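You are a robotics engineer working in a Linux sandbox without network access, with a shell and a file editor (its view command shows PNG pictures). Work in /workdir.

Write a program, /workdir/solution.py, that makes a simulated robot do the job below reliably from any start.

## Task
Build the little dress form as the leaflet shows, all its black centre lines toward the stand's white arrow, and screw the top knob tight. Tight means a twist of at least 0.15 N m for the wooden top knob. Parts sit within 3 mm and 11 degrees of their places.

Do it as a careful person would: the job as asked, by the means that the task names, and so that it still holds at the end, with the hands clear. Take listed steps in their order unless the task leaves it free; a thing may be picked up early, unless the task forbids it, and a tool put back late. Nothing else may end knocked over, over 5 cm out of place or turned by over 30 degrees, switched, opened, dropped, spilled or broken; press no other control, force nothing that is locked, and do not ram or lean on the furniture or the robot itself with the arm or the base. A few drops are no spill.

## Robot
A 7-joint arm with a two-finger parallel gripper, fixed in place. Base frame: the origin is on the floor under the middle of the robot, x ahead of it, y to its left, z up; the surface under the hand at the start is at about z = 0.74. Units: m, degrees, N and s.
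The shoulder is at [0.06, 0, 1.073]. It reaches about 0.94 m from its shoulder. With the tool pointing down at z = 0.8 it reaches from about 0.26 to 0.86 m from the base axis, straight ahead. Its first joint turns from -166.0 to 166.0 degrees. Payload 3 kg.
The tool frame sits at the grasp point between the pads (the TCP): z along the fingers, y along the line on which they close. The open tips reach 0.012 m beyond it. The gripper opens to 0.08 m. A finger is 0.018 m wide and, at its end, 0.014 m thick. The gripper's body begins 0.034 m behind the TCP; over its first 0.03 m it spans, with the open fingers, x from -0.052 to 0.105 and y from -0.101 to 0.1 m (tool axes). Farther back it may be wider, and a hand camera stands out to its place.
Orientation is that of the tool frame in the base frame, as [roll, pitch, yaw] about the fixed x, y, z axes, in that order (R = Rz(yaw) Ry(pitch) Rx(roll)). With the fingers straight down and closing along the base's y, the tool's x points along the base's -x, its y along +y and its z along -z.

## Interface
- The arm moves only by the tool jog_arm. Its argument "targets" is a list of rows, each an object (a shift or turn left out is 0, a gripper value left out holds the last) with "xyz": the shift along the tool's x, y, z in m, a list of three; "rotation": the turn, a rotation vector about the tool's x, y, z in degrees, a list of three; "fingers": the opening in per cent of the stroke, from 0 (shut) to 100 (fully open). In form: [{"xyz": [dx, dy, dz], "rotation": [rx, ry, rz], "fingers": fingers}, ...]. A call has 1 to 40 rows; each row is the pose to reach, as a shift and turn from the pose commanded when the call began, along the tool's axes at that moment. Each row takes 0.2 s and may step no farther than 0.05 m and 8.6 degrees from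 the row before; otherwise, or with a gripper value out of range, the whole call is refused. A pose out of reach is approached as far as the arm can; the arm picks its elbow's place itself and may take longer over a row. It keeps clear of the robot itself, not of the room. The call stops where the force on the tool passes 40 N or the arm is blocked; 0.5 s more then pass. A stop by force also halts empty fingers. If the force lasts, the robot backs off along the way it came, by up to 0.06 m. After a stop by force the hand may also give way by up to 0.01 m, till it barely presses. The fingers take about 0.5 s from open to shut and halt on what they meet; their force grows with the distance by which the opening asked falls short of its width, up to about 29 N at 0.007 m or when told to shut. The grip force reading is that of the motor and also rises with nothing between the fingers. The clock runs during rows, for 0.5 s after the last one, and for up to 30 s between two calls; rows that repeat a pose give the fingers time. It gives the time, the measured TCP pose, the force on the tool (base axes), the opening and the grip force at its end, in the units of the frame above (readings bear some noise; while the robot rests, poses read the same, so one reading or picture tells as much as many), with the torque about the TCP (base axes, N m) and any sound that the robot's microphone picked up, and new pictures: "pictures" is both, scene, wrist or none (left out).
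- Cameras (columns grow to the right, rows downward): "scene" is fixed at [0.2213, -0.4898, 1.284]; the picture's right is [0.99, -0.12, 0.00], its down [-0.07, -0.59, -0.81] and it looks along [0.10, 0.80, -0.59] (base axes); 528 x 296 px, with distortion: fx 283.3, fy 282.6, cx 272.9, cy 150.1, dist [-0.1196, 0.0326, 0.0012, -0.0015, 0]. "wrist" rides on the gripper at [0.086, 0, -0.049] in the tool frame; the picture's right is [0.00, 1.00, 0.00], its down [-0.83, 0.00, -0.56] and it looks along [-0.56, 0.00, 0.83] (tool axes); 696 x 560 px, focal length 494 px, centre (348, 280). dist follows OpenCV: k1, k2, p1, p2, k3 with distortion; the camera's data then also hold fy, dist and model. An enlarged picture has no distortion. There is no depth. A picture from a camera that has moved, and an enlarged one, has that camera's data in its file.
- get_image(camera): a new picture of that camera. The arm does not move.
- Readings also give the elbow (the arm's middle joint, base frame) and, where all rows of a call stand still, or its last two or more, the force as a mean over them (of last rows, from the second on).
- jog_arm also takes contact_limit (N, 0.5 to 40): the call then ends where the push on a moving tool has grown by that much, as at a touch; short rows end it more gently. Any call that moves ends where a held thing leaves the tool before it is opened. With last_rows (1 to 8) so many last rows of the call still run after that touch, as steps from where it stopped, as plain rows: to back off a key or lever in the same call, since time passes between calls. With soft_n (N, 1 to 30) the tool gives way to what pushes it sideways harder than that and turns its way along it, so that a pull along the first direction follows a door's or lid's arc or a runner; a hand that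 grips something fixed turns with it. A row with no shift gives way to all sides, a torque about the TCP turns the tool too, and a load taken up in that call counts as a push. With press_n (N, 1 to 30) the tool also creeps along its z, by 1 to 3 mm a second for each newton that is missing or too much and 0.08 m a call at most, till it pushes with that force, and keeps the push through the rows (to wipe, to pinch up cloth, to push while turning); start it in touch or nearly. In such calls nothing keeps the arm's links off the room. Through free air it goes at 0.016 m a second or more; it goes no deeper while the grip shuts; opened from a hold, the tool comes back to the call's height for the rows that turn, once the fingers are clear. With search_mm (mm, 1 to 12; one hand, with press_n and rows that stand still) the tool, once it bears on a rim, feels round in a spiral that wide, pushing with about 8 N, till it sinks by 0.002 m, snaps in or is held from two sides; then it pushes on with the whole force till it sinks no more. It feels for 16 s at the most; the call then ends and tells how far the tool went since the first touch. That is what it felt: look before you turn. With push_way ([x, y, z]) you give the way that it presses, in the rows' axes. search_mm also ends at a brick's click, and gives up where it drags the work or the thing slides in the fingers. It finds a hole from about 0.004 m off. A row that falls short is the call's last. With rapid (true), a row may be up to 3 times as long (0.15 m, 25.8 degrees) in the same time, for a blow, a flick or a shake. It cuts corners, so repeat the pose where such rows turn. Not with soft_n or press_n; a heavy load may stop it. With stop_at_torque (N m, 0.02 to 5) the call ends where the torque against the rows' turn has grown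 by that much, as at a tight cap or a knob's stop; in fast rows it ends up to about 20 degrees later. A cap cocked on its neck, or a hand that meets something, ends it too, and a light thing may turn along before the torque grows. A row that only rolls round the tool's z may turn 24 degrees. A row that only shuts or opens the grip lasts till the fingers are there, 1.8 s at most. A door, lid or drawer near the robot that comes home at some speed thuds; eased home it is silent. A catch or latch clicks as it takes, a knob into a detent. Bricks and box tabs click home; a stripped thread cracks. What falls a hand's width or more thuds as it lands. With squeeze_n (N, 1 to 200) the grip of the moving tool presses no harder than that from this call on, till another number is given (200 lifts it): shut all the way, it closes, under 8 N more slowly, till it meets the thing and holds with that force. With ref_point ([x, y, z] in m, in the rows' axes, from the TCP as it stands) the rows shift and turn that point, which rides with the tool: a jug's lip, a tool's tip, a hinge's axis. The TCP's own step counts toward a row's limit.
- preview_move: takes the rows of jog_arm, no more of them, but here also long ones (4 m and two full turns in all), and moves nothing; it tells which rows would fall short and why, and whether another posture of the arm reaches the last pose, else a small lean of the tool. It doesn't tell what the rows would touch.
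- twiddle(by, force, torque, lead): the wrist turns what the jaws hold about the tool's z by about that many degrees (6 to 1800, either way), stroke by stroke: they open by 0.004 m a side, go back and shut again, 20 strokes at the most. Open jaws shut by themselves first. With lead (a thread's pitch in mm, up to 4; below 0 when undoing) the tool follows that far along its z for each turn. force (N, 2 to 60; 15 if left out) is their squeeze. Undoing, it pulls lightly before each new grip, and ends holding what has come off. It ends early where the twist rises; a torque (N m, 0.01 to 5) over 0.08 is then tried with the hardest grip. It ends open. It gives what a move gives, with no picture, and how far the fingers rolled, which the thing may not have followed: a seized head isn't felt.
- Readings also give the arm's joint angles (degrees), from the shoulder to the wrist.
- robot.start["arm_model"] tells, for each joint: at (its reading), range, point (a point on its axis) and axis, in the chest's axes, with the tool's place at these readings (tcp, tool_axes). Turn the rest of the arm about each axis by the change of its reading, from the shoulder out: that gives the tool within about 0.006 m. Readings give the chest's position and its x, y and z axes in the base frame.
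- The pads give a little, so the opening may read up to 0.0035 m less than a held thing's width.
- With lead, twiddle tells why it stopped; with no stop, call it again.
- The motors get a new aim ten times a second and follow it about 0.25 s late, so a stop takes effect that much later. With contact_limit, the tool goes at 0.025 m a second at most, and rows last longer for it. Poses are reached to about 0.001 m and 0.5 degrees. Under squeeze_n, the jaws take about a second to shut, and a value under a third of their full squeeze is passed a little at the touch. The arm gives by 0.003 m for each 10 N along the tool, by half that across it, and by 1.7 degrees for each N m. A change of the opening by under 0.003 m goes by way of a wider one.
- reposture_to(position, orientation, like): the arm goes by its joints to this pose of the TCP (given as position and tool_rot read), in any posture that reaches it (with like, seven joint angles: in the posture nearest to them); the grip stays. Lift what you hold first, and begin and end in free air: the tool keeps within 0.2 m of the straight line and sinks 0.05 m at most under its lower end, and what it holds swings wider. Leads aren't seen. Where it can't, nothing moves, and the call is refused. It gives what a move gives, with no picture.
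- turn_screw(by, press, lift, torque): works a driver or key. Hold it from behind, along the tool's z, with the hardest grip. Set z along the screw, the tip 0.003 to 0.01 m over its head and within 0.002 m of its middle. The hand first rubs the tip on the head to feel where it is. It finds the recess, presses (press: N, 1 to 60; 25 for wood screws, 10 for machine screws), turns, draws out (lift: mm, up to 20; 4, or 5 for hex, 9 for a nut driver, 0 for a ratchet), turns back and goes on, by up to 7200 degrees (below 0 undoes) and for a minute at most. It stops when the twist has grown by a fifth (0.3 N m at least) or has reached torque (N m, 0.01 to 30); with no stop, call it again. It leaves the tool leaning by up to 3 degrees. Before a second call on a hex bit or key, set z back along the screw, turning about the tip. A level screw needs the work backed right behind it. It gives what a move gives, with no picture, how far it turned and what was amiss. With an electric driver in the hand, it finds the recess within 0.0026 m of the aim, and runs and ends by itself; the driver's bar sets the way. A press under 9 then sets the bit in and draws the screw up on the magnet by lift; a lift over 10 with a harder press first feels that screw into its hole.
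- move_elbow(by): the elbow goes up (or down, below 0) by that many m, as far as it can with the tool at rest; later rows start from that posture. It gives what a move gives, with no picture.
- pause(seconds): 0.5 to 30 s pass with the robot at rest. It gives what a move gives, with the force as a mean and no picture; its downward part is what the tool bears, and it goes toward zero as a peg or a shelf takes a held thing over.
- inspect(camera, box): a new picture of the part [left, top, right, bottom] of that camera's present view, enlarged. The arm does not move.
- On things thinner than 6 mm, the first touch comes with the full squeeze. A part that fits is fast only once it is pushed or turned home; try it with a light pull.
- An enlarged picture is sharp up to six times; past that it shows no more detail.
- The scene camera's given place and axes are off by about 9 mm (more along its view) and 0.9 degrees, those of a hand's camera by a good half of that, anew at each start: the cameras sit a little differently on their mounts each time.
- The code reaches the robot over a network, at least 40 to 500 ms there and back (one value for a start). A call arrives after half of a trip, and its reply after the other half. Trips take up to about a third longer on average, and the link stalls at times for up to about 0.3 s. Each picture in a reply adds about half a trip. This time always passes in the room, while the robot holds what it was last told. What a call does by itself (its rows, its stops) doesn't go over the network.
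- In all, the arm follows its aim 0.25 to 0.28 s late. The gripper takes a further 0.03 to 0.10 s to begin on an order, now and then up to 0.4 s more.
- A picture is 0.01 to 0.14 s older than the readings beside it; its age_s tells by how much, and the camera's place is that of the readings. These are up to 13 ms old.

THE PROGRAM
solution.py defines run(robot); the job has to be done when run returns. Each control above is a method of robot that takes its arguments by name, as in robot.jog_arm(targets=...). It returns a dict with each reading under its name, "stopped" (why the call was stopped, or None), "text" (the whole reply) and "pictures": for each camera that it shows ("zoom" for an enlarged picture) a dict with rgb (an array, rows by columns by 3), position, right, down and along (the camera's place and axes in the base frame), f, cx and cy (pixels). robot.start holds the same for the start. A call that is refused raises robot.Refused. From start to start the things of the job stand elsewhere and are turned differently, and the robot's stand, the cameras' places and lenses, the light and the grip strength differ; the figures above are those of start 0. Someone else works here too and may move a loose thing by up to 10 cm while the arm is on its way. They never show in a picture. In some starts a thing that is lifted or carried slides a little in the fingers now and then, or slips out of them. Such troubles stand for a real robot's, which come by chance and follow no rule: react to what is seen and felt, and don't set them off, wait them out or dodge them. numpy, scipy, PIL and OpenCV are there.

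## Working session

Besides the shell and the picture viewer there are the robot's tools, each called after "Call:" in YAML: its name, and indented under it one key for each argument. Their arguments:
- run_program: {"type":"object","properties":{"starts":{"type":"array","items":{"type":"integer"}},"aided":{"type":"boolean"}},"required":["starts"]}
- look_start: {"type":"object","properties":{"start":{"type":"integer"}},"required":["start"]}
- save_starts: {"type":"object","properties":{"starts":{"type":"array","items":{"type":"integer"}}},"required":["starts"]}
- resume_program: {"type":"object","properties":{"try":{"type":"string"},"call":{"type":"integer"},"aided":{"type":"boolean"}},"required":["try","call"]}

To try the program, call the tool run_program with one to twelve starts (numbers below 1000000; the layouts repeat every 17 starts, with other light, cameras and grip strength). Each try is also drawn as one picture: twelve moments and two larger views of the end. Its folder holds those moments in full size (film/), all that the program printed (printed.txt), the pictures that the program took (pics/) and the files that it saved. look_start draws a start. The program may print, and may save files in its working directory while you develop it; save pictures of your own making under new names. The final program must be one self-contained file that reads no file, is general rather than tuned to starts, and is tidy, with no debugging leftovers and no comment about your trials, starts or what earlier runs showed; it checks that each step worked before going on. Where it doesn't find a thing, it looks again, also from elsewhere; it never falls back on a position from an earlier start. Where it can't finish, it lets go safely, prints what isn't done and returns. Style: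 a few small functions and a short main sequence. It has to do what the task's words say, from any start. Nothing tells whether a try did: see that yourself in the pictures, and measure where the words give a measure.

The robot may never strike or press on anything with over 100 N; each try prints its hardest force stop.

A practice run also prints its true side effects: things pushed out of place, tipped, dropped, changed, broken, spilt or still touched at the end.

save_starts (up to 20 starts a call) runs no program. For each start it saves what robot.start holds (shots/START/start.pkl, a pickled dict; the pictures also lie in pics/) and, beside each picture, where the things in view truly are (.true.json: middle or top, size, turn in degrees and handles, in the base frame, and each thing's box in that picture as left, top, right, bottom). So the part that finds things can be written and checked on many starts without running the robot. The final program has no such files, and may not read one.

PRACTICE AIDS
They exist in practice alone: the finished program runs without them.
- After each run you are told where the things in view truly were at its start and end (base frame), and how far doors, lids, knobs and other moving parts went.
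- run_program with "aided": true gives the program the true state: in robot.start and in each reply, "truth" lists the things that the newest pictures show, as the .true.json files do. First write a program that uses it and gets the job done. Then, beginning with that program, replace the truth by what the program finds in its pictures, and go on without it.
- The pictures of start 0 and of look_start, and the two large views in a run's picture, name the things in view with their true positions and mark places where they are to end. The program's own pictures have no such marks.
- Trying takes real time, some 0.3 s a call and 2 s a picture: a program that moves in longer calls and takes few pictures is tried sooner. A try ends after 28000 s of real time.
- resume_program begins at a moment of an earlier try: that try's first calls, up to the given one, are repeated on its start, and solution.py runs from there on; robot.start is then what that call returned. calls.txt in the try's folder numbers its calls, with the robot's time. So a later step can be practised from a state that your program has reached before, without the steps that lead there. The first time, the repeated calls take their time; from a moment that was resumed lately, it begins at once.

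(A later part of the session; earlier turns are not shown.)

```bash
cd /workdir && wc -l src/*.py && cat src/a_geometry.py src/b_shapes.py
```

```text
   75 src/a_geometry.py
  149 src/b_shapes.py
  187 src/c_vision.py
  149 src/d_table.py
  131 src/e_reach.py
  132 src/f_hand.py
  259 src/g_bench.py
  279 src/h_plan.py
  338 src/i_job.py
   10 src/z_run.py
 1709 total
"""Builds the quarter-scale dress form of the leaflet, guided by the hand camera and by touch."""
import copy
import itertools
from contextlib import suppress
from dataclasses import dataclass, replace

import cv2
import numpy as np
from scipy import ndimage
from scipy.spatial import cKDTree
from scipy.spatial.transform import Rotation

MM = 0.001
UP = np.array([0.0, 0.0, 1.0])
TABLE_Z = 0.74
ARM_ROOT = np.array([0.06, 0.0, 1.073])


class Setback(Exception):
    """A step did not work; it may be tried again."""


# ---------------------------------------------------------------- poses (4 x 4 matrices)

def frame(position=(0, 0, 0), turn=(0, 0, 0)):
    """The pose with that position and that rotation vector (degrees)."""
    pose = np.eye(4)
    pose[:3, :3] = Rotation.from_rotvec(np.array(turn, float), degrees=True).as_matrix()
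    pose[:3, 3] = position
    return pose


def upright(xy, z, yaw):
    return frame([xy[0], xy[1], z], [0, 0, yaw])


def apply(pose, points):
    return np.asarray(points, float) @ pose[:3, :3].T + pose[:3, 3]


def inverse(pose):
    return np.linalg.inv(pose)


def raised(pose, height):
    return frame(height * UP) @ pose


def turn_of(pose):
    return Rotation.from_matrix(pose[:3, :3]).as_rotvec(degrees=True)


def bearing(vector):
    return np.degrees(np.arctan2(vector[1], vector[0]))


def toward(angle):
    return np.array([np.cos(np.radians(angle)), np.sin(np.radians(angle)), 0.0])


def wrap(angle, low=-180.0):
    return (angle - low) % 360 + low


def distance(a, b):
    """Horizontal distance between two poses."""
    return np.linalg.norm(a[:2, 3] - b[:2, 3])


def unit(vectors):
    return vectors / np.linalg.norm(vectors, axis=-1, keepdims=True)


def tilt(pose):
    return np.degrees(np.arccos(np.clip(pose[2, 2], -1, 1)))


# ---------------------------------------------------------------- what the things look like
# Sizes are in mm; a thing's x points to its front and its z up from its foot.
# A paint is two tones (see `tones`), relative to the table cloth: as it looks dull and in glare.
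# Its last number tells how steep the painted wall is, from 0 to 1.

def paint(*tone, glare=None):
    return np.array([*tone, *(glare or tone), 0], float)


LINEN, BLACK, HOLE = paint(0.33, 0.5, 0), paint(-0.55, 0.42, 0.1), paint(-0.48, 0.6, -0.12)
BEECH, WALNUT, BORE = paint(0.13, 0.71, -0.12), paint(-0.2, 1.03, -0.1), paint(-0.25, 0.72, -0.1)
IRON, WHITE, POST = paint(-0.2, 0.37, 0.19), paint(0.47, 0.38, 0.17), paint(-0.3, 0.1, 0.05, glare=(0.2, 0.3, 0.15))
BRASS, STEEL = paint(0, 0.75, -0.5, glare=(0.6, 0.45, 0)), paint(0, 0.37, 0.17, glare=(0.55, 0.37, 0.17))
BLUE, RED, GREEN, YELLOW = paint(0, -0.2, 0.75), paint(-0.05, 1.9, 0), paint(-0.1, -0.3, -0.35), paint(0.25, 0.8, -0.65)
SHADE, STEEP = paint(-0.42, -0.06, -0.03)[:6], np.eye(7)[6]
PLATE = 0.75


class Shape:
    """A pile of flat painted plates. Drawn from the lowest up, they hide one another rightly."""

    def __init__(self, plates):
        self.plates = plates
        self.heights = MM * np.array([z for z, _, _ in plates], float)
        self.colours, self.steepness = np.split(np.array([colour for _, _, colour in plates]), [6], 1)
        self.points = MM * np.vstack([np.column_stack([rim, np.full(len(rim), z)]) for z, rim, _ in plates])
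        self.starts = np.cumsum([0] + [len(rim) for _, rim, _ in plates])
        self.corners = np.array(list(itertools.product(*zip(self.points.min(0), self.points.max(0)))))
        rims = np.split(self.points, self.starts[1:-1])
        dense = np.vstack([np.vstack(np.linspace(rim, np.roll(rim, 1, 0), 2 + 36 // len(rim))) for rim in rims])[::-1]
        self.cloud = dense[np.unique(np.round(dense / (4 * MM)) @ [1, 1e3, 1e6], return_index=True)[1]]

    def carrying(self, loads):
        """This shape together with others, given as (shape, nearly upright pose on this one)."""
        moved = [(z + pose[2, 3] / MM, rim @ pose[:2, :2].T + z * pose[:2, 2] + pose[:2, 3] / MM, colour)
                 for shape, pose in loads for z, rim, colour in shape.plates]
        return Shape(self.plates + moved)


def oval(a, b, power=2.0):
    rays = np.array([toward(angle)[:2] for angle in range(0, 360, 10)])
    return rays / np.sum(abs(rays) ** power, 1, keepdims=True) ** (1 / power) * [a, b]


def oblong(a, b):
    return np.array([[a, b], [-a, b], [-a, -b], [a, -b]], float)


def loft(profile, rim, colour, at=(0, 0)):
    """Plates through rows of (height, half depth, half width)."""
    heights, depths, widths = np.array(profile, float).T
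    z = np.linspace(heights[0], heights[-1], int(np.ptp(heights) / PLATE) + 2)
    a, b = np.interp(z, heights, depths), np.interp(z, heights, widths)
    steepness = np.append(1 - abs(np.sin(np.arctan(np.gradient((a + b) / 2, z)[:-1]))), 0)
    return [(z[i], rim(a[i], b[i]) + at, colour + steepness[i] * STEEP) for i in range(len(z))]


def block(a, b, low, high, colour, at=(0, 0)):
    return loft([(low, a, b), (high, a, b)], oblong, colour, at)


def turned(profile, colour, at=(0, 0)):
    return loft([(z, radius, radius) for z, radius in profile], oval, colour, at)


def underside(rim, colour, hole):
    return [(-0.02, hole, HOLE), (-0.01, rim, colour)]


def section(profile, band=None, line_on_top=True):
    """A linen slice of the body, with its band, its black centre line and its square hole."""
    top, hole = profile[-1][0], oblong(5.5, 5.5)
    plates = underside(oval(*profile[0][1:], 2.5), LINEN, hole)
    for z, rim, colour in loft(profile, lambda a, b: oval(a, b, 2.5), LINEN):
        if band is not None and abs(z - top / 2) < 2.6:
            colour = colour - LINEN + band
        front = rim[:, 0].max()
        back = front - 3 if z < top else 5.5 if line_on_top else front
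        plates += [(z, rim, colour), (z, oblong((front - back) / 2, 1.6) + [(front + back) / 2, 0], BLACK)]
    return plates + [(top, hole, HOLE)]


def ring(radius, bore, colour):
    return turned([(0, radius), (6, radius)], colour) + [(6, oval(bore, bore), BORE)]


def socket(y):
    return block(6.2, 6.2, 17, 25, BRASS, (0, y)) + [(25, oblong(3.5, 3.5) + (0, y), HOLE)]


SHAPES = {name: Shape(plates) for name, plates in {
    'brass ring': ring(22.5, 7.5, BRASS),
    'hip': section([(0, 27, 44), (18, 28, 46), (36, 25.5, 42)], BLUE),
    'waist': section([(0, 25.5, 42), (16, 24, 39), (32, 24.5, 40)], RED),
    'rib': section([(0, 24.5, 40), (14, 26, 42), (28, 27.5, 44.5)], GREEN),
    'chest': section([(0, 27.5, 44.5), (16, 29, 48), (32, 27, 49)], YELLOW),
    'shoulder': section([(0, 27, 49), (6, 26, 50), (13, 24, 55), (18, 22, 53), (24, 18, 38), (30, 14, 18)],
                        line_on_top=False) + socket(43) + socket(-43),
    'neck': section([(0, 16, 17.5), (8, 14.5, 15), (20, 14.5, 14.5)]),
    'steel ring': ring(15, 3.5, STEEL),
    'knob': underside(oval(8, 8), WALNUT, oval(2.7, 2.7))
            + turned([(0, 8), (10, 8), (14, 13.5), (23.5, 13.5), (28.5, 9), (31, 2)], WALNUT),
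    'arm': turned([(-137, 4), (-134, 7), (-70, 10), (-10, 12), (1, 11), (7, 5)], LINEN, (26, 0))
           + block(10.5, 5, 0, 3, STEEL, (6.5, 0)) + block(3, 3, -20, 0, STEEL),
    'stand': turned([(0, 66), (5, 66), (20, 10.5), (50, 10.5)], IRON)
             + [(15, np.array([[60, 0], [35, 11], [35, -11]]), WHITE)]
             + loft([(50, 5, 5), (228, 5, 5), (232, 3, 3)], oblong, POST)
             + turned([(232, 3), (246, 3), (249, 1.8)], STEEL),
    'ring rest': block(62.5, 22, 0, 2, BEECH) + block(11, 11, 2, 8, BEECH, (-32, 0)) + block(11, 11, 2, 8, BEECH, (37.5, 0)),
    'arm rest': block(34, 34, 0, 8, IRON) + block(11, 11, 8, 134, BEECH) + block(27, 12, 134, 160, BEECH),
}.items()}
ARMS = ('first arm', 'second arm')
SHAPES.update(dict.fromkeys(ARMS, SHAPES.pop('arm')))


@dataclass(eq=False)
class Thing:
    """A shape at a pose, how well its edges agreed with the pictures there (0 to 1), and by how many more were found than missed."""
    shape: Shape
    pose: np.ndarray
    agreement: float = 0.0
    evidence: float = 0.0

    @property
    def place(self):
        return self.pose[:3, 3]

    @property
    def cloud(self):
        return apply(self.pose, self.shape.cloud)

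    @property
    def middle(self):
        return self.cloud.mean(0)

    @property
    def pivot(self):
        """Upright axes about which it turns on the table."""
        return self.pose if tilt(self.pose) < 4 else frame(self.middle)

    def spun(self, angle):
        return self.pivot @ frame(turn=[0, 0, angle]) @ inverse(self.pivot) @ self.pose

    def resting(self, pose):
        """The shape turned as in that pose, and set down on the origin."""
        cloud = apply(pose, self.shape.cloud)
        return Thing(self.shape, frame(-np.append(cloud.mean(0)[:2], cloud[:, 2].min())) @ pose)
```

```bash
cd /workdir && cat src/i_job.py src/z_run.py
```

```text
# ---------------------------------------------------------------- handling the things

SQUARE_POST_TOP = 224


def come_down(hand, way):
    hand.travel(way[-1])
    hand.move(*way[-2:0:-1])


def reach_for(bench, name, hold, way):
    """Brings the fingers onto or around a thing, after a close look whether it still lies as it did."""
    hand, gap = bench.hand, opening(bench.whole(name).shape, hold)
    hand.open(max(gap, 0.06))
    come_down(hand, way)
    views = [hand.look()]
    if bench.carriers.get(name) == 'arm rest':
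        bench.confirm('arm rest', views)
    if not bench.confirm(name, views, facings=FACINGS[name] if name in STEPS and not bench.has_fallen(name) else (0,)):
        raise Setback(f'the {name} is no longer where it was')
    goal = bench.things[name].pose @ hold
    if abs(wrap(heading_of(goal) - heading_of(hand.pose))) > 20:
        raise Setback(f'the {name} faces another way')
    hand.open(gap)
    hand.settle(raised(goal, LIFT))
    if hand.lower(goal[2, 3] + 2 * MM, 4) > 3 * MM:
        raise Setback(f'the fingers met something on their way to the {name}')
    hand.settle(goal)


def pick(bench, name, grip, way):
    """Takes hold of a thing, which the fingers centre; gives its pose in the tool's axes."""
    reach_for(bench, name, grip, way)
    bench.hand.grip(np.ptp(pinched(bench.whole(name).shape, grip)))
    bench.loosen(name)
    held = inverse(bench.hand.pose) @ bench.things[name].pose
    return frame([0, -apply(held, grip[:3, 3])[1], 0]) @ held


def let_go(hand):
    """Opens the fingers and lifts them clear."""
    hand.open(hand.gap + 0.017 * hand.holding)
    hand.move(raised(hand.pose, LIFT))


def drag(bench, shift):
    """Draws a thing over the cloth under the closed fingers."""
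    hand, goal = bench.hand, shift.place @ shift.hold
    reach_for(bench, shift.name, shift.hold, shift.way)
    way = (goal[:3, 3] - hand.pose[:3, 3]) * [1, 1, 0]
    shares = [0] * 3 + list(np.linspace(0, 1, int(np.linalg.norm(way) / 0.008) + 2))
    hand.follow([frame(share * way) @ hand.pose for share in shares], press_n=5, push_way=hand.down)
    hand.move(raised(hand.pose, LIFT))


def lift_over(bench, shift):
    """Lifts a thing a little and sets it down at another place."""
    hand = bench.hand
    pick(bench, shift.name, shift.hold, shift.way)
    start = hand.pose
    hand.move(raised(start, shift.lift), raised(shift.place @ shift.hold, shift.lift))
    hand.set_down(start[2, 3])
    let_go(hand)


def carry_out(bench, shift):
    """Shifts a thing as planned, and looks where everything is then."""
    if shift is None:
        raise Setback('there is no room to take hold of it')
    bench.homes.setdefault(shift.name, bench.things[shift.name].pose)
    (lift_over if shift.lift else drag)(bench, shift)
    bench.put(shift.name, shift.place)
    bench.found.add(shift.name)
    bench.survey()


def place_stand(bench):
    """Moves the stand, if it is too far off or in the way of a part."""
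    for excused in range(3):
        if has_elbow_room(bench, 0.765) and leaves_room(bench, ROOM, excused):
            return
        if shift := plan_shift(bench, 'stand', lambda later: leaves_room(later, 8 * MM, excused),
                               lambda later: has_elbow_room(later, 0.73)):
            return carry_out(bench, shift)


def choose_fitting(bench, name, attempt):
    """How to take and fit a part, shifted first if need be; each further attempt gets another grip, if there is one."""
    for _ in range(4):
        if options := list(itertools.islice(fittings(bench, name, next_moves(bench, name)), attempt + 1)):
            return options[-1]
        carry_out(bench, plan_room(bench, name))
    raise Setback('there is still no room to take hold of it')


def is_home(bench, name):
    pose, home = bench.things[name].pose, bench.homes.get(name, bench.things[name].pose)
    return distance(pose, home) < 0.035 and abs(wrap(2 * turn_of(inverse(home) @ pose)[2])) < 2 * 22


def bring_home(bench, name):
    """Returns a rest that had to be shifted far."""
    if not is_home(bench, name):
        carry_out(bench, plan_shift(bench, name, lambda later: is_home(later, name)))
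        if not is_home(bench, name):
            raise Setback('it is not back in its place')


def aim(bench, name, held, seat):
    """Looks where the form stands and whether the part has slid in the fingers; gives the tool's pose for the seat."""
    hand, part, stand = bench.hand, bench.things[name], bench.things['stand'].pose
    view = hand.look()
    part.pose = hand.pose @ held
    bench.confirm(name, [view], (0, 0, 10, 0, 0, 0), hand_pose(hand.pose[:3, 3], heading_of(hand.pose)))
    bench.found.add(name)
    stand_is_there = bench.confirm('stand', [view])
    bench.loosen(name)
    if not stand_is_there:
        raise Setback('the stand is no longer where it was')
    if distance(stand, bench.things['stand'].pose) < 1.5 * MM:
        bench.put('stand', stand)
    return raised(bench.seats(name)[seat] @ inverse(held), max(0, (hand.pose @ held)[2, 3] - part.place[2]))


def thread(bench, name, fitting, held):
    """Lowers a part over the stud, by feel, as far as the hand can follow it."""
    hand = bench.hand
    come_down(hand, fitting.way_in)
    goal = aim(bench, name, held, fitting.seat)
    lowest = (bench.seats(name)[fitting.seat] @ inverse(held))[2, 3] + fitting.slide
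    hand.settle(raised(goal, STUD_Z + 0.011 - TABLE_Z - PARTS[name].seat * MM))
    for _ in range(3):
        left = hand.lower(lowest)
        if name == 'knob':
            return start_thread(hand)
        if left > 2 * MM:
            hand.feel_in()
        if not 2 * MM < hand.pose[2, 3] - lowest < left - 5 * MM:
            break
    if (hand.pose[2, 3] - goal[2, 3]) / MM > max(8, SQUARE_POST_TOP - PARTS[name].seat):
        raise Setback('it does not go onto the post')


def start_thread(hand):
    """Turns the knob on the stud without letting go, till a light pull no longer lifts it."""
    for _ in range(3):
        start = hand.pose
        hand.follow([start @ frame(turn=[0, 0, angle]) for angle in range(15, 121, 15)], press_n=3)
        height = hand.pose[2, 3]
        hand.follow([raised(hand.pose, 3.5 * MM)] * 3)
        if hand.pose[2, 3] - height < 1.3 * MM:
            return hand.follow([raised(hand.pose, -2.5 * MM)])
        hand.move(raised(start, 3 * MM))
        hand.feel_in()
    raise Setback('its thread does not take')


def screw_tight(bench):
    """Turns the knob between the fingers till the twist is well over what is asked."""
    hand = bench.hand
    hand.holding = False
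    for _ in range(6):
        bench.tight = 'torque asked for' in (hand.call('twiddle', by=1800, lead=1.0, torque=0.25) or '')
        if bench.tight:
            return let_go(hand)
        if hand.gap < 4 * MM:
            break
    raise Setback('it does not come tight')


def retighten(bench):
    """Goes on with a knob that was left loose on the stud."""
    for fitting in itertools.islice(seatings(bench, 'knob'), 1):
        bench.hand.open(opening(SHAPES['knob'], fitting.grip))
        come_down(bench.hand, fitting.way_in)
        bench.hand.settle(raised(bench.seats('knob')[fitting.seat] @ fitting.grip, 3 * MM))
        screw_tight(bench)
        return check_seat(bench, 'knob', fitting.seat)
    raise Setback('there is no room to take hold of it')


def peg_in(hand, goal, hole):
    """Feels a peg into its hole and rocks it there to get it home; returns by how much it is still short."""
    held, pivot = inverse(goal) @ hole, raised(hole, -4 * MM)
    hand.settle(raised(goal, PEG_LENGTH + 0.01))
    if hand.lower(goal[2, 3] - MM) > PEG_LENGTH - 4 * MM:
        hand.feel_in()
    for rocking in (-4, -4, 12, None):
        left = (hand.pose @ held)[2, 3] - hole[2, 3]
        if left > PEG_LENGTH - (4 if rocking else 7) * MM:
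            raise Setback('its peg does not go into the hole')
        if left < 2 * MM or rocking is None:
            return left
        hand.follow([pivot @ frame(turn=[0, angle, 0]) @ inverse(pivot) @ hand.pose for angle in np.linspace(0, rocking, 20)],
                    press_n=4, push_way=hand.down)


def press_home(bench, name, hole):
    """Presses on an arm's hook with the closed fingers, till its peg is all the way in."""
    hand, space = bench.hand, Space(bench, name)
    ways = (space.way(hole, hand_pose([2 * MM, 0, 17 * MM], heading, lean), ROOM) for lean in LEANS[:7] for heading in (180, 0))
    for way in itertools.islice(filter(None, ways), 1):
        hand.rise()
        hand.open(0)
        come_down(hand, way)
        hand.settle(raised(way[0], PEG_LENGTH))
        hand.follow([hand.pose] * 20, press_n=4, push_way=hand.down)
        hand.move(*way[1:])


def hang(bench, name, goal, hole):
    """Hangs the arm in the fingers into a hole; `goal` is the tool's pose for that."""
    left = peg_in(bench.hand, goal, hole)
    let_go(bench.hand)
    if left > 2 * MM:
        press_home(bench, name, hole)


def check_seat(bench, name, seat):
    """Looks whether the part sits in its place, from another side too if it does not seem to."""
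    stand, views = bench.things['stand'], []
    for headings in [None] if name in ARMS else ([heading_of(bench.hand.pose)], None):
        views += bench.look_from(close_views(stand, headings))
        if bench.confirm_on(name, 'stand', bench.seats(name)[seat] @ sag(name), views):
            return
    raise Setback('it does not sit in its place')


def put_back(bench, name, way, held):
    """Returns the part in the fingers to where it was taken from."""
    hand = bench.hand
    hand.move(raised(hand.pose, LIFT))
    hand.rise(way[-1][2, 3])
    come_down(hand, way)
    if name in ARMS and tilt(way[0] @ held) < 30:
        hang(bench, name, way[0], way[0] @ held)
    else:
        hand.set_down(way[0][2, 3])
        let_go(hand)


def deliver(bench, name, fitting, held):
    """Takes the part in the fingers to its seat, and leaves it there."""
    hand = bench.hand
    if name in ARMS:
        hand.move(raised(hand.pose, LIFT))
        if hand.reading['contact_force'][2] < -2.2:
            hand.lower(fitting.way_out[0][2, 3] - MM, 6)
            let_go(hand)
            raise Setback('its rest comes up with it')
        hand.move(*fitting.way_out[2:])
        come_down(hand, fitting.way_in)
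        hang(bench, name, aim(bench, name, held, fitting.seat), bench.seats(name)[fitting.seat])
    else:
        hand.move(raised(hand.pose, LIFT), *fitting.way_out[2:])
        thread(bench, name, fitting, held)
        screw_tight(bench) if name == 'knob' else let_go(hand)


def start_peg(hand, goal):
    """Pokes about with a peg till it sinks into its hole, as far as the fingers that hold it let it."""
    rim = raised(goal, PEG_LENGTH)
    hand.settle(raised(rim, 0.012))
    for x, y in sorted(itertools.product(range(-3, 4), repeat=2), key=np.linalg.norm)[:37]:
        hand.settle(frame(MM * np.array([1.3 * x, 1.3 * y, 4])) @ rim)
        hand.follow([raised(hand.pose, -MM * row) for row in range(1, 14)], contact_limit=2)
        if hand.pose[2, 3] < rim[2, 3] - 4 * MM:
            return
        hand.move(raised(hand.pose, 4 * MM))
    raise Setback('its peg does not go into the hole')


def set_upright(bench, name, fitting, held):
    """Turns the fallen part in the fingers and lets it tip onto its foot; an arm is hung on its rest."""
    hand = bench.hand
    hand.move(raised(hand.pose, LIFT), *fitting.way_out[2:])
    come_down(hand, fitting.way_in)
    if name in ARMS:
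        hole = bench.rest_places(name)[fitting.seat] @ inverse(HANGING)
        start_peg(hand, hole @ inverse(held))
        let_go(hand)
        hand.move(*fitting.way_in[2:])
        press_home(bench, name, hole)
    else:
        hand.set_down(fitting.way_in[0][2, 3])
        hand.open(hand.gap + 0.017)
        hand.move(hand.pose @ frame([0, 0, -LIFT]), *fitting.way_in[2:])
    raise Setback('it had fallen over and has been turned')


def install(bench, name, attempt):
    """Takes a part to its place on the form."""
    place_stand(bench)
    fitting = choose_fitting(bench, name, attempt)
    carry = set_upright if bench.has_fallen(name) else deliver
    held = pick(bench, name, fitting.grip, fitting.way_out)
    fitting.way_out[0] = bench.hand.pose
    try:
        carry(bench, name, fitting, held)
    except Setback:
        if bench.hand.holding:
            put_back(bench, name, fitting.way_out, held)
        raise
    check_seat(bench, name, fitting.seat)


def withdraw(hand):
    """Lets go and lifts the hand clear of everything."""
    try:
        hand.open(min(0.08, hand.gap + 0.016) if hand.holding else hand.gap + MM)
        hand.rise()
        hand.open()
    except Setback as setback:
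        print(f'The hand could not be lifted: {setback}')


def complete(bench, name):
    """Fits a part or returns a rest, looking over the table anew after each setback; tells whether it is done."""
    for attempt in range(9):
        try:
            if attempt or bench.fixtures is None:
                bench.survey()
            if not (bench.is_found(name) and bench.is_found('stand')):
                print(f'{name}: it, or the stand, is not to be seen')
                return False
            if name in RESTS:
                bring_home(bench, name)
            elif not bench.is_fitted(name):
                install(bench, name, attempt)
            elif name == 'knob' and not bench.tight:
                retighten(bench)
            return True
        except Setback as setback:
            print(f'{name}: {setback}')
            withdraw(bench.hand)
    return False


def run(robot):
    bench = Bench(Hand(robot))
    done = list(itertools.takewhile(lambda name: complete(bench, name), STEPS))
    for rest in RESTS:
        if not is_home(bench, rest) and not complete(bench, rest):
            print(f'Not done: the {rest} is not back in its place.')
    withdraw(bench.hand)
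    print('The dress form is built.' if len(done) == len(STEPS) else f'Not done: {", ".join(STEPS[len(done):])}.')
```

```bash
cd /workdir && cat src/c_vision.py src/d_table.py
```

```text
# ---------------------------------------------------------------- fitting shapes to pictures

def tones(rgb):
    """Brightness, redness and blueness as logarithms, so that a change of light only shifts them."""
    red, green, blue = np.moveaxis(np.log(np.asarray(rgb, np.float32) + 12), -1, 0)
    return np.stack([(red + green + blue) / 5, 2 * (red - green), 1.2 * (blue - green)], -1)


def sample(image, spots):
    return cv2.remap(image, spots.astype(np.float32), None, cv2.INTER_LINEAR)


@dataclass
class View:
    """A picture in tones, the pixels that no finger hides (`seen`), and the camera that took it."""
    image: np.ndarray
    seen: np.ndarray
    camera: np.ndarray
    focal: float
    centre: np.ndarray

    def pixels(self, points):
        local = (points - self.camera[:3, 3]) @ self.camera[:3, :3]
        return self.centre + self.focal * local[..., :2] / np.maximum(local[..., 2:], 0.005)

    def places(self, spots, heights):
        """The points at these heights that these pixels show."""
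        rays = np.column_stack([(spots - self.centre) / self.focal, np.ones(len(spots))]) @ self.camera[:3, :3].T
        return self.camera[:3, 3] + rays * ((heights - self.camera[2, 3]) / rays[:, 2])[:, None]

    def shows(self, points):
        return sample(self.seen, self.pixels(np.atleast_2d(points))[None])[0] > 0

    def window(self, points, grain, margin):
        """The part of the picture around the points, with pixels no finer than `grain` there."""
        native = np.median(np.linalg.norm(points - self.camera[:3, 3], axis=1)) / self.focal
        scale = min(1.0, native / grain)
        spots = self.pixels(points)
        low = np.maximum(spots.min(0) - margin / scale, 0).astype(int)
        high = np.minimum(spots.max(0) + margin / scale, self.seen.shape[::-1]).astype(int)
        if min(high - low) * scale < 8:
            return None
        image, seen = (cv2.resize(layer[low[1]:high[1], low[0]:high[0]], None, fx=scale, fy=scale,
                                  interpolation=cv2.INTER_AREA) for layer in (self.image, self.seen))
        return View(image, seen, self.camera, self.focal * scale, (self.centre - low + 0.5) * scale - 0.5)


def projected_plates(thing, view, fine):
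    """Each plate's turn in the drawing, its rim in sixteenths of fine pixels, its paint and its height."""
    def rims(points):
        spots = (((view.pixels(apply(thing.pose, points)) + 0.5) * fine - 0.5) * 16).round().astype(np.int32)
        return [spots[a:b] for a, b in itertools.pairwise(shape.starts)]

    shape = thing.shape
    heights = thing.place[2] + thing.pose[2, 2] * shape.heights
    if tilt(thing.pose) < 40:
        return zip(heights, rims(shape.points), shape.colours + shape.steepness * SHADE, heights)
    shade = shape.steepness if tilt(thing.pose) > 140 else np.repeat([[0, 0.6]], 3, 1) + (1 - shape.steepness) * np.repeat([[1, 0]], 3, 1)
    eye = apply(inverse(thing.pose), view.camera[:3, 3])
    slabs = [cv2.convexHull(np.vstack(pair)) for pair in zip(rims(shape.points), rims(shape.points - PLATE * MM * UP))]
    return zip(thing.cloud[:, 2].max() - 0.001 * abs(shape.heights - eye[2]), slabs, shape.colours + shade * SHADE, heights)


def draw(things, view, fine=2):
    """How the view would show the things on the cloth: paints, and the height of each pixel of the first thing."""
    size, plates = np.array(view.seen.shape[::-1]), []
    for thing in things:
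        bounds = view.pixels(apply(thing.pose, thing.shape.corners))
        if all(bounds.max(0) > 0) and all(bounds.min(0) < size):
            plates += [(turn, rim, colour, z if thing is things[0] else np.nan)
                       for turn, rim, colour, z in projected_plates(thing, view, fine) if z < view.camera[2, 3] - 0.02]
    plates.sort(key=lambda plate: plate[0])
    canvas = np.zeros(fine * size[::-1], np.uint16)
    for number, plate in enumerate(plates, 1):
        cv2.fillConvexPoly(canvas, plate[1], number, shift=4)
    paints = np.array([np.zeros(6)] + [plate[2] for plate in plates], np.float32)
    heights = np.array([np.nan] + [plate[3] for plate in plates])
    topmost = cv2.dilate(canvas, np.ones((fine + 2, fine + 2)))[fine // 2::fine, fine // 2::fine]
    return cv2.resize(paints.take(canvas, 0), None, fx=1 / fine, fy=1 / fine, interpolation=cv2.INTER_LINEAR), heights[topmost]


def outline(drawn, usable):
    """Pixels on the sharp edges of a drawing, and the direction across each."""
    dx, dy = (cv2.Sobel(drawn, -1, *order, scale=1 / 8) for order in ((1, 0), (0, 1)))
    xx, xy, yy = (np.einsum('rck,rck->rc', a, b) for a, b in ((dx, dx), (dx, dy), (dy, dy)))
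    strength = np.hypot(xx - yy, 2 * xy)
    rows, columns = np.nonzero((strength > 0.14 ** 2) & usable)
    angle = np.arctan2(2 * xy[rows, columns], (xx - yy)[rows, columns]) / 2
    spots, normals = np.column_stack([columns, rows]), np.column_stack([np.cos(angle), np.sin(angle)])
    if not len(spots):
        return spots, normals
    crest = strength[rows, columns] >= sample(strength, spots[:, None] + [[-1], [1]] * normals[:, None]).max(1)
    return spots[crest], normals[crest]


@dataclass
class Edges:
    """Points on a thing's edges, and the lines of a view on which they were found."""
    view: View
    points: np.ndarray
    normals: np.ndarray
    found: np.ndarray
    weights: np.ndarray
    agreement: np.ndarray


def match_edges(thing, around, view, grain, reach):
    """Seeks each drawn edge of the thing in the picture, up to `reach` pixels to either side."""
    view = view.window(thing.cloud, grain, reach + 6)
    if view is None:
        return None
    drawn, heights = draw([thing, *around], view)
    drawn = cv2.GaussianBlur(drawn, (0, 0), 0.7)
    spots, normals = outline(drawn, np.isfinite(heights) & (cv2.erode(view.seen, np.ones((5, 5)), borderValue=0) > 0))
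    if len(spots) < 12:
        return None

    def slopes(image, half):
        return np.diff(sample(image, spots[:, None] + np.arange(-half, half + 1)[:, None] * normals[:, None]), axis=1)

    wanted = np.stack([slopes(drawn[..., :3], 2), slopes(drawn[..., 3:], 2)])
    wanted /= np.linalg.norm(wanted, axis=(2, 3), keepdims=True) + 0.01
    shown = slopes(cv2.GaussianBlur(view.image, (0, 0), 0.6), reach + 2)
    shown = np.lib.stride_tricks.sliding_window_view(shown, 4, axis=1)
    overlap = np.einsum('lnkc,nsck->lns', wanted, shown).max(0)
    likeness = overlap / np.sqrt((shown ** 2).sum((2, 3)) + 0.06 ** 2)
    shifts, each = np.arange(-reach, reach + 1), np.arange(len(spots))
    best = np.argmax(likeness + 0.3 * np.tanh(3 * overlap) - 0.2 * (shifts / reach) ** 2, 1).clip(1, 2 * reach - 1)
    left, peak, right = (overlap[each, best + k] for k in (-1, 0, 1))
    shift = shifts[best] + np.clip((right - left) / np.maximum(4 * peak - 2 * left - 2 * right, 1e-6), -1, 1)
    points = apply(inverse(thing.pose), view.places(spots, heights[spots[:, 1], spots[:, 0]]))
    weights = np.clip(2 * likeness[each, best] - 0.8, 0, 1) * min(1, 100 / len(spots))
    return Edges(view, points, normals, spots + shift[:, None] * normals, weights, likeness[:, reach].clip(0))


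def edge_equations(edges, pose, pivot, camera):
    """The misses in pixels, and their slopes by a step (mm, degrees) of the pivot and of the camera."""
    seen = apply(inverse(camera) @ pose, edges.points)
    flat = seen[:, :2] / seen[:, 2:]
    misses = np.sum((edges.view.centre + edges.view.focal * flat - edges.found) * edges.normals, 1)
    slope = np.column_stack([edges.normals, -np.sum(edges.normals * flat, 1)]) * edges.view.focal / seen[:, 2:]
    own, lever = slope @ camera[:3, :3].T @ pivot[:3, :3], apply(inverse(pivot) @ pose, edges.points)
    degree = np.radians(1)
    return misses, np.hstack([own * MM, np.cross(lever, own) * degree, -slope * MM, -np.cross(seen, slope) * degree])


def nudge(step):
    return frame(step[:3] * MM, step[3:])


FIXED, ON_TABLE, TUMBLED = (0,) * 6, (20, 20, 0, 0, 0, 20), (20, 20, 10, 6, 6, 20)
CAMERA_PLAY = (6, 6, 12, 1, 1, 1)
WIDE = ((2.5 * MM, 10), (2 * MM, 7))
ROUGH = ((2 * MM, 5), (1.2 * MM, 3), (0.8 * MM, 2))
FINE = ((2 * MM, 5), (1.2 * MM, 4), (0.6 * MM, 4), (0.3 * MM, 3), (0.3 * MM, 2))


def adjust(things, views, stages, play=ON_TABLE, around=(), pivot=None, camera_play=FIXED):
    """Moves the things, and the camera on its mount, till the drawn edges lie on the pictured ones.

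    A play is the freedom along and about the axes of the pivot, in mm and degrees. Returns the camera's step.
    """
    starts, pivots = [t.pose for t in things], [t.pivot if pivot is None else pivot for t in things]
    scale, steps = np.array([*play * len(things), *camera_play], float), np.zeros(6 * len(things) + 6)
    shift = np.eye(4)
    for grain, reach in stages:
        matches = [(i, view.camera, edges) for i, thing in enumerate(things) for view in views
                   if (edges := match_edges(thing, [t for t in (*things, *around) if t is not thing],
                                            replace(view, camera=view.camera @ shift), grain, reach))]
        for tolerance in (reach / 2, reach / 3, reach / 4, reach / 4):
            normal, pull = np.eye(len(steps)), -steps
            for i, camera, edges in matches:
                own = np.r_[6 * i:6 * i + 6, len(steps) - 6:len(steps)]
                misses, slopes = edge_equations(edges, things[i].pose, pivots[i], camera @ shift)
                slopes, weights = slopes * scale[own], edges.weights / (1 + (misses / tolerance) ** 2)
                normal[np.ix_(own, own)] += slopes.T * weights @ slopes
                pull[own] -= slopes.T * weights @ misses
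            steps = steps + np.linalg.solve(normal, pull)
            *moves, shift = (nudge(step) for step in (steps * scale).reshape(-1, 6))
            for thing, start, centre, move in zip(things, starts, pivots, moves):
                thing.pose = centre @ move @ inverse(centre) @ start
    for i, thing in enumerate(things):
        agreement = np.concatenate([np.zeros(5)] + [edges.agreement for j, _, edges in matches if j == i])
        thing.agreement, thing.evidence = agreement.mean(), np.sum(agreement - 0.45)
    return shift


# ---------------------------------------------------------------- the table and what stands on it

CELL, LEAFLET_SLOPE = 4 * MM, 0.5
CELLS = np.stack(np.meshgrid(np.arange(-0.6, 1.15, CELL), np.arange(-0.7, 1.15, CELL), [TABLE_Z + 15 * MM]), -1)[:, :, 0]


def disc(cells):
    return cv2.getStructuringElement(cv2.MORPH_ELLIPSE, (cells, cells))


class Table:
    """A chart of the table: its edges, and where the pictures show bare cloth or something unknown."""

    def __init__(self, views, known=()):
        hues = [cv2.GaussianBlur(view.image[..., 1:], (0, 0), 1.2) for view in views]
        every = np.vstack([hue[::4, ::4].reshape(-1, 2) for hue in hues])
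        self.cloth = np.median(every[every[:, 0] < np.percentile(every[:, 0], 12) + 0.07], 0)
        self.bare, looked = np.zeros((2, *CELLS.shape[:2]), bool)
        for view, hue in zip(views, hues):
            spots, seen = view.pixels(CELLS), view.seen.copy()
            green = (hue[..., 0] < self.cloth[0] + 0.19) & (abs(hue[..., 1] - self.cloth[1]) < 0.12) & (seen > 0)
            self.bare |= cv2.morphologyEx(sample(green.astype(np.uint8), spots), cv2.MORPH_OPEN, disc(4)) > 0
            for thing in known:
                cover = cv2.convexHull(view.pixels(thing.cloud).astype(np.int32))
                cv2.fillConvexPoly(seen, cover, 0)
            looked |= cv2.erode(sample(seen, spots), disc(7)) > 0
        self.find_edges()
        local = apply(inverse(self.pose), CELLS)[..., :2]
        self.inside = np.all((local > 2 * CELL) & (local < self.size - 2 * CELL), -1)
        self.covered = cv2.morphologyEx((self.inside & looked & ~self.bare).astype(np.uint8), cv2.MORPH_OPEN, disc(3))

    def find_edges(self):
        """The table's pose (at its near right corner, x into its depth) and size, as far as seen."""
        pieces, _ = ndimage.label(self.bare)
        cloth = CELLS[pieces == np.argmax(np.bincount(pieces[self.bare]))]
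        rim = cv2.approxPolyDP(cv2.convexHull(cloth[:, :2].astype(np.float32)), 2 * CELL, True)[:, 0]
        sides = np.roll(rim, -1, 0) - rim
        inward = np.column_stack([-sides[:, 1], sides[:, 0]])
        facing = np.sum(inward * (rim - ARM_ROOT[:2]), 1) > 0
        turn = upright((0, 0), TABLE_Z, bearing(inward[np.argmax(np.linalg.norm(sides, axis=1) * facing)]))
        local = apply(inverse(turn), cloth)[:, :2]
        self.pose, self.size = turn @ frame([*local.min(0), 0]), np.ptp(local, axis=0)

    def holds(self, points):
        """Whether the points lie over the table, well away from its edges."""
        local = apply(inverse(self.pose), points)[:, :2]
        return np.all((local > 0.02) & (local < self.size - 0.02))

    def painted(self, views, colour):
        """The cells where most views show that paint."""
        votes = np.zeros(CELLS.shape[:2])
        for view in views:
            spots = view.pixels(CELLS)
            seen, shown = sample(view.seen, spots), sample(cv2.GaussianBlur(view.image, (0, 0), 1.2), spots)
            if np.any(cloth := self.bare & (seen > 0)):
                votes += seen * ((np.linalg.norm(shown - np.median(shown[cloth], 0) - colour[:3], axis=-1) < 0.36) - 0.6)
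        return (self.inside & (votes > 0)).astype(np.uint8)

    def walls(self):
        """Points on walls, which may stand at all edges but the near one."""
        (depth, length), heights = self.size, np.arange(0, 0.7, 0.025)
        foot = [(x, y) for x in np.arange(-0.3, depth, 0.015) for y in (0, length)]
        foot += [(depth, y) for y in np.arange(0, length, 0.015)]
        return apply(self.pose, [(x, y, z) for x, y in foot for z in heights])

    def clutter(self):
        """Points on unknown things: small ones are low, a large one is a leaflet that leans back."""
        pieces, count = ndimage.label(self.covered)
        clouds = [np.zeros((0, 3))]
        for k in range(1, count + 1):
            local = apply(inverse(self.pose), CELLS[pieces == k]) * [1, 1, 0] + 0.025 * UP
            if len(local) * CELL ** 2 > 0.012:
                strips = ((local[:, 1] - local[:, 1].min()) / (2 * CELL)).astype(int)
                feet = ndimage.grey_opening(ndimage.minimum(local[:, 0], strips, np.arange(strips.max() + 1)), 7)
                local = [(foot + z * LEAFLET_SLOPE, local[:, 1].min() + (2 * strip + 1) * CELL, z)
                         for strip, foot in enumerate(feet) for z in np.arange(0, 0.28, 2 * CELL)]
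            clouds.append(apply(self.pose, local))
        return np.vstack(clouds)


def blobs_in(*charts):
    """The middle and the half width of each blob in the charts."""
    found = []
    for cells in charts:
        width = cv2.GaussianBlur(cv2.distanceTransform(cells, cv2.DIST_L2, 5) * CELL, (0, 0), 1)
        peaks, count = ndimage.label((width >= cv2.dilate(width, disc(11))) & (width > CELL))
        for k in np.argsort(-np.array(ndimage.maximum(width, peaks, range(1, count + 1)))) + 1:
            middle = np.array([*CELLS[peaks == k].mean(0)[:2], TABLE_Z])
            if all(np.linalg.norm(middle - other) > 0.02 for other, _ in found):
                found.append((middle, width[peaks == k].max()))
    return found


def guess_pose(model, yaws, spot, views):
    """How much a thing, standing on the origin, resembles the steepest view near a spot; the thing there; and the view."""
    cloud = model.cloud
    top, radius = spot + min(cloud[:, 2].max(), 0.025) * UP, cloud[:, :2].max()
    rim = np.array([toward(angle) for angle in range(0, 360, 45)])
    view = max(views, key=lambda v: v.shows(top + radius * rim).mean() - np.linalg.norm((v.camera[:3, 3] - spot)[:2]))
    window = view.window(top + (0.03 + 1.5 * radius) * rim, min(radius / 20, 3 * MM), 2)
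    guesses = [(-1, model, view)]
    for yaw in yaws if window else []:
        pose = upright(spot, spot[2], yaw)
        spots = window.pixels(apply(pose, cloud[cloud[:, 2] < 0.06]))
        low, high = np.maximum(spots.min(0) - 3, 0).astype(int), np.maximum(spots.max(0) + 4, 0).astype(int)
        drawn = draw([Thing(model.shape, pose @ model.pose)], window, 1)[0][low[1]:high[1], low[0]:high[0]]
        if min(drawn.shape[:2]) >= 8:
            pattern = cv2.GaussianBlur(drawn[..., :3] + drawn[..., 3:], (0, 0), 0.7)
            _, likeness, _, corner = cv2.minMaxLoc(cv2.matchTemplate(window.image, pattern, cv2.TM_CCOEFF_NORMED))
            place = window.places(window.pixels(top[None]) + corner - low, top[2])[0]
            guesses.append((likeness, Thing(model.shape, upright(place, spot[2], yaw) @ model.pose), view))
    return max(guesses, key=lambda guess: guess[0])


def hue_miss(thing, view, cloth):
    """How far the hues inside the thing's outline are from its own."""
    window = view.window(thing.cloud, 1.5 * MM, 2)
    if window is None:
        return 1.0
    drawn, heights = draw([thing], window, 1)
    inside = cv2.erode(np.isfinite(heights) * window.seen, disc(5)) > 0
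    misses = np.linalg.norm(drawn[inside].reshape(-1, 2, 3)[..., 1:] - (window.image[inside][:, None, 1:] - cloth), axis=2)
    return np.median(np.append(misses.min(1), 1))


def candidates(model, blobs, views, cloth, is_round=False):
    """A thing, standing on the origin, fitted in one view at each of the blobs that resemble it most."""
    half_width = min(np.ptp(model.cloud[model.cloud[:, 2] < 0.02, :2], axis=0)) / 2
    guesses = [guess_pose(model, range(0, 360, 360 if is_round else 12), spot, views)
               for spot, width in blobs if 0.3 < width / half_width < 1.7]
    guesses.sort(key=lambda guess: hue_miss(*guess[1:], cloth) - guess[0])
    for _, thing, view in guesses[:4]:
        adjust([thing], [view], ROUGH[:2])
        if thing.agreement > 0.25 and hue_miss(thing, view, cloth) < 0.35:
            yield thing


def most_evident(things):
    return max(things, key=lambda thing: thing.evidence)


def best_facing(thing, facings, *fit):
    """The thing adjusted to the views, in the best of the turns in which it looks alike."""
    turns = [Thing(thing.shape, thing.pose @ frame(turn=[0, 0, facing])) for facing in facings]
    for turn in turns:
        adjust([turn], *fit)
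    return most_evident(turns)
```

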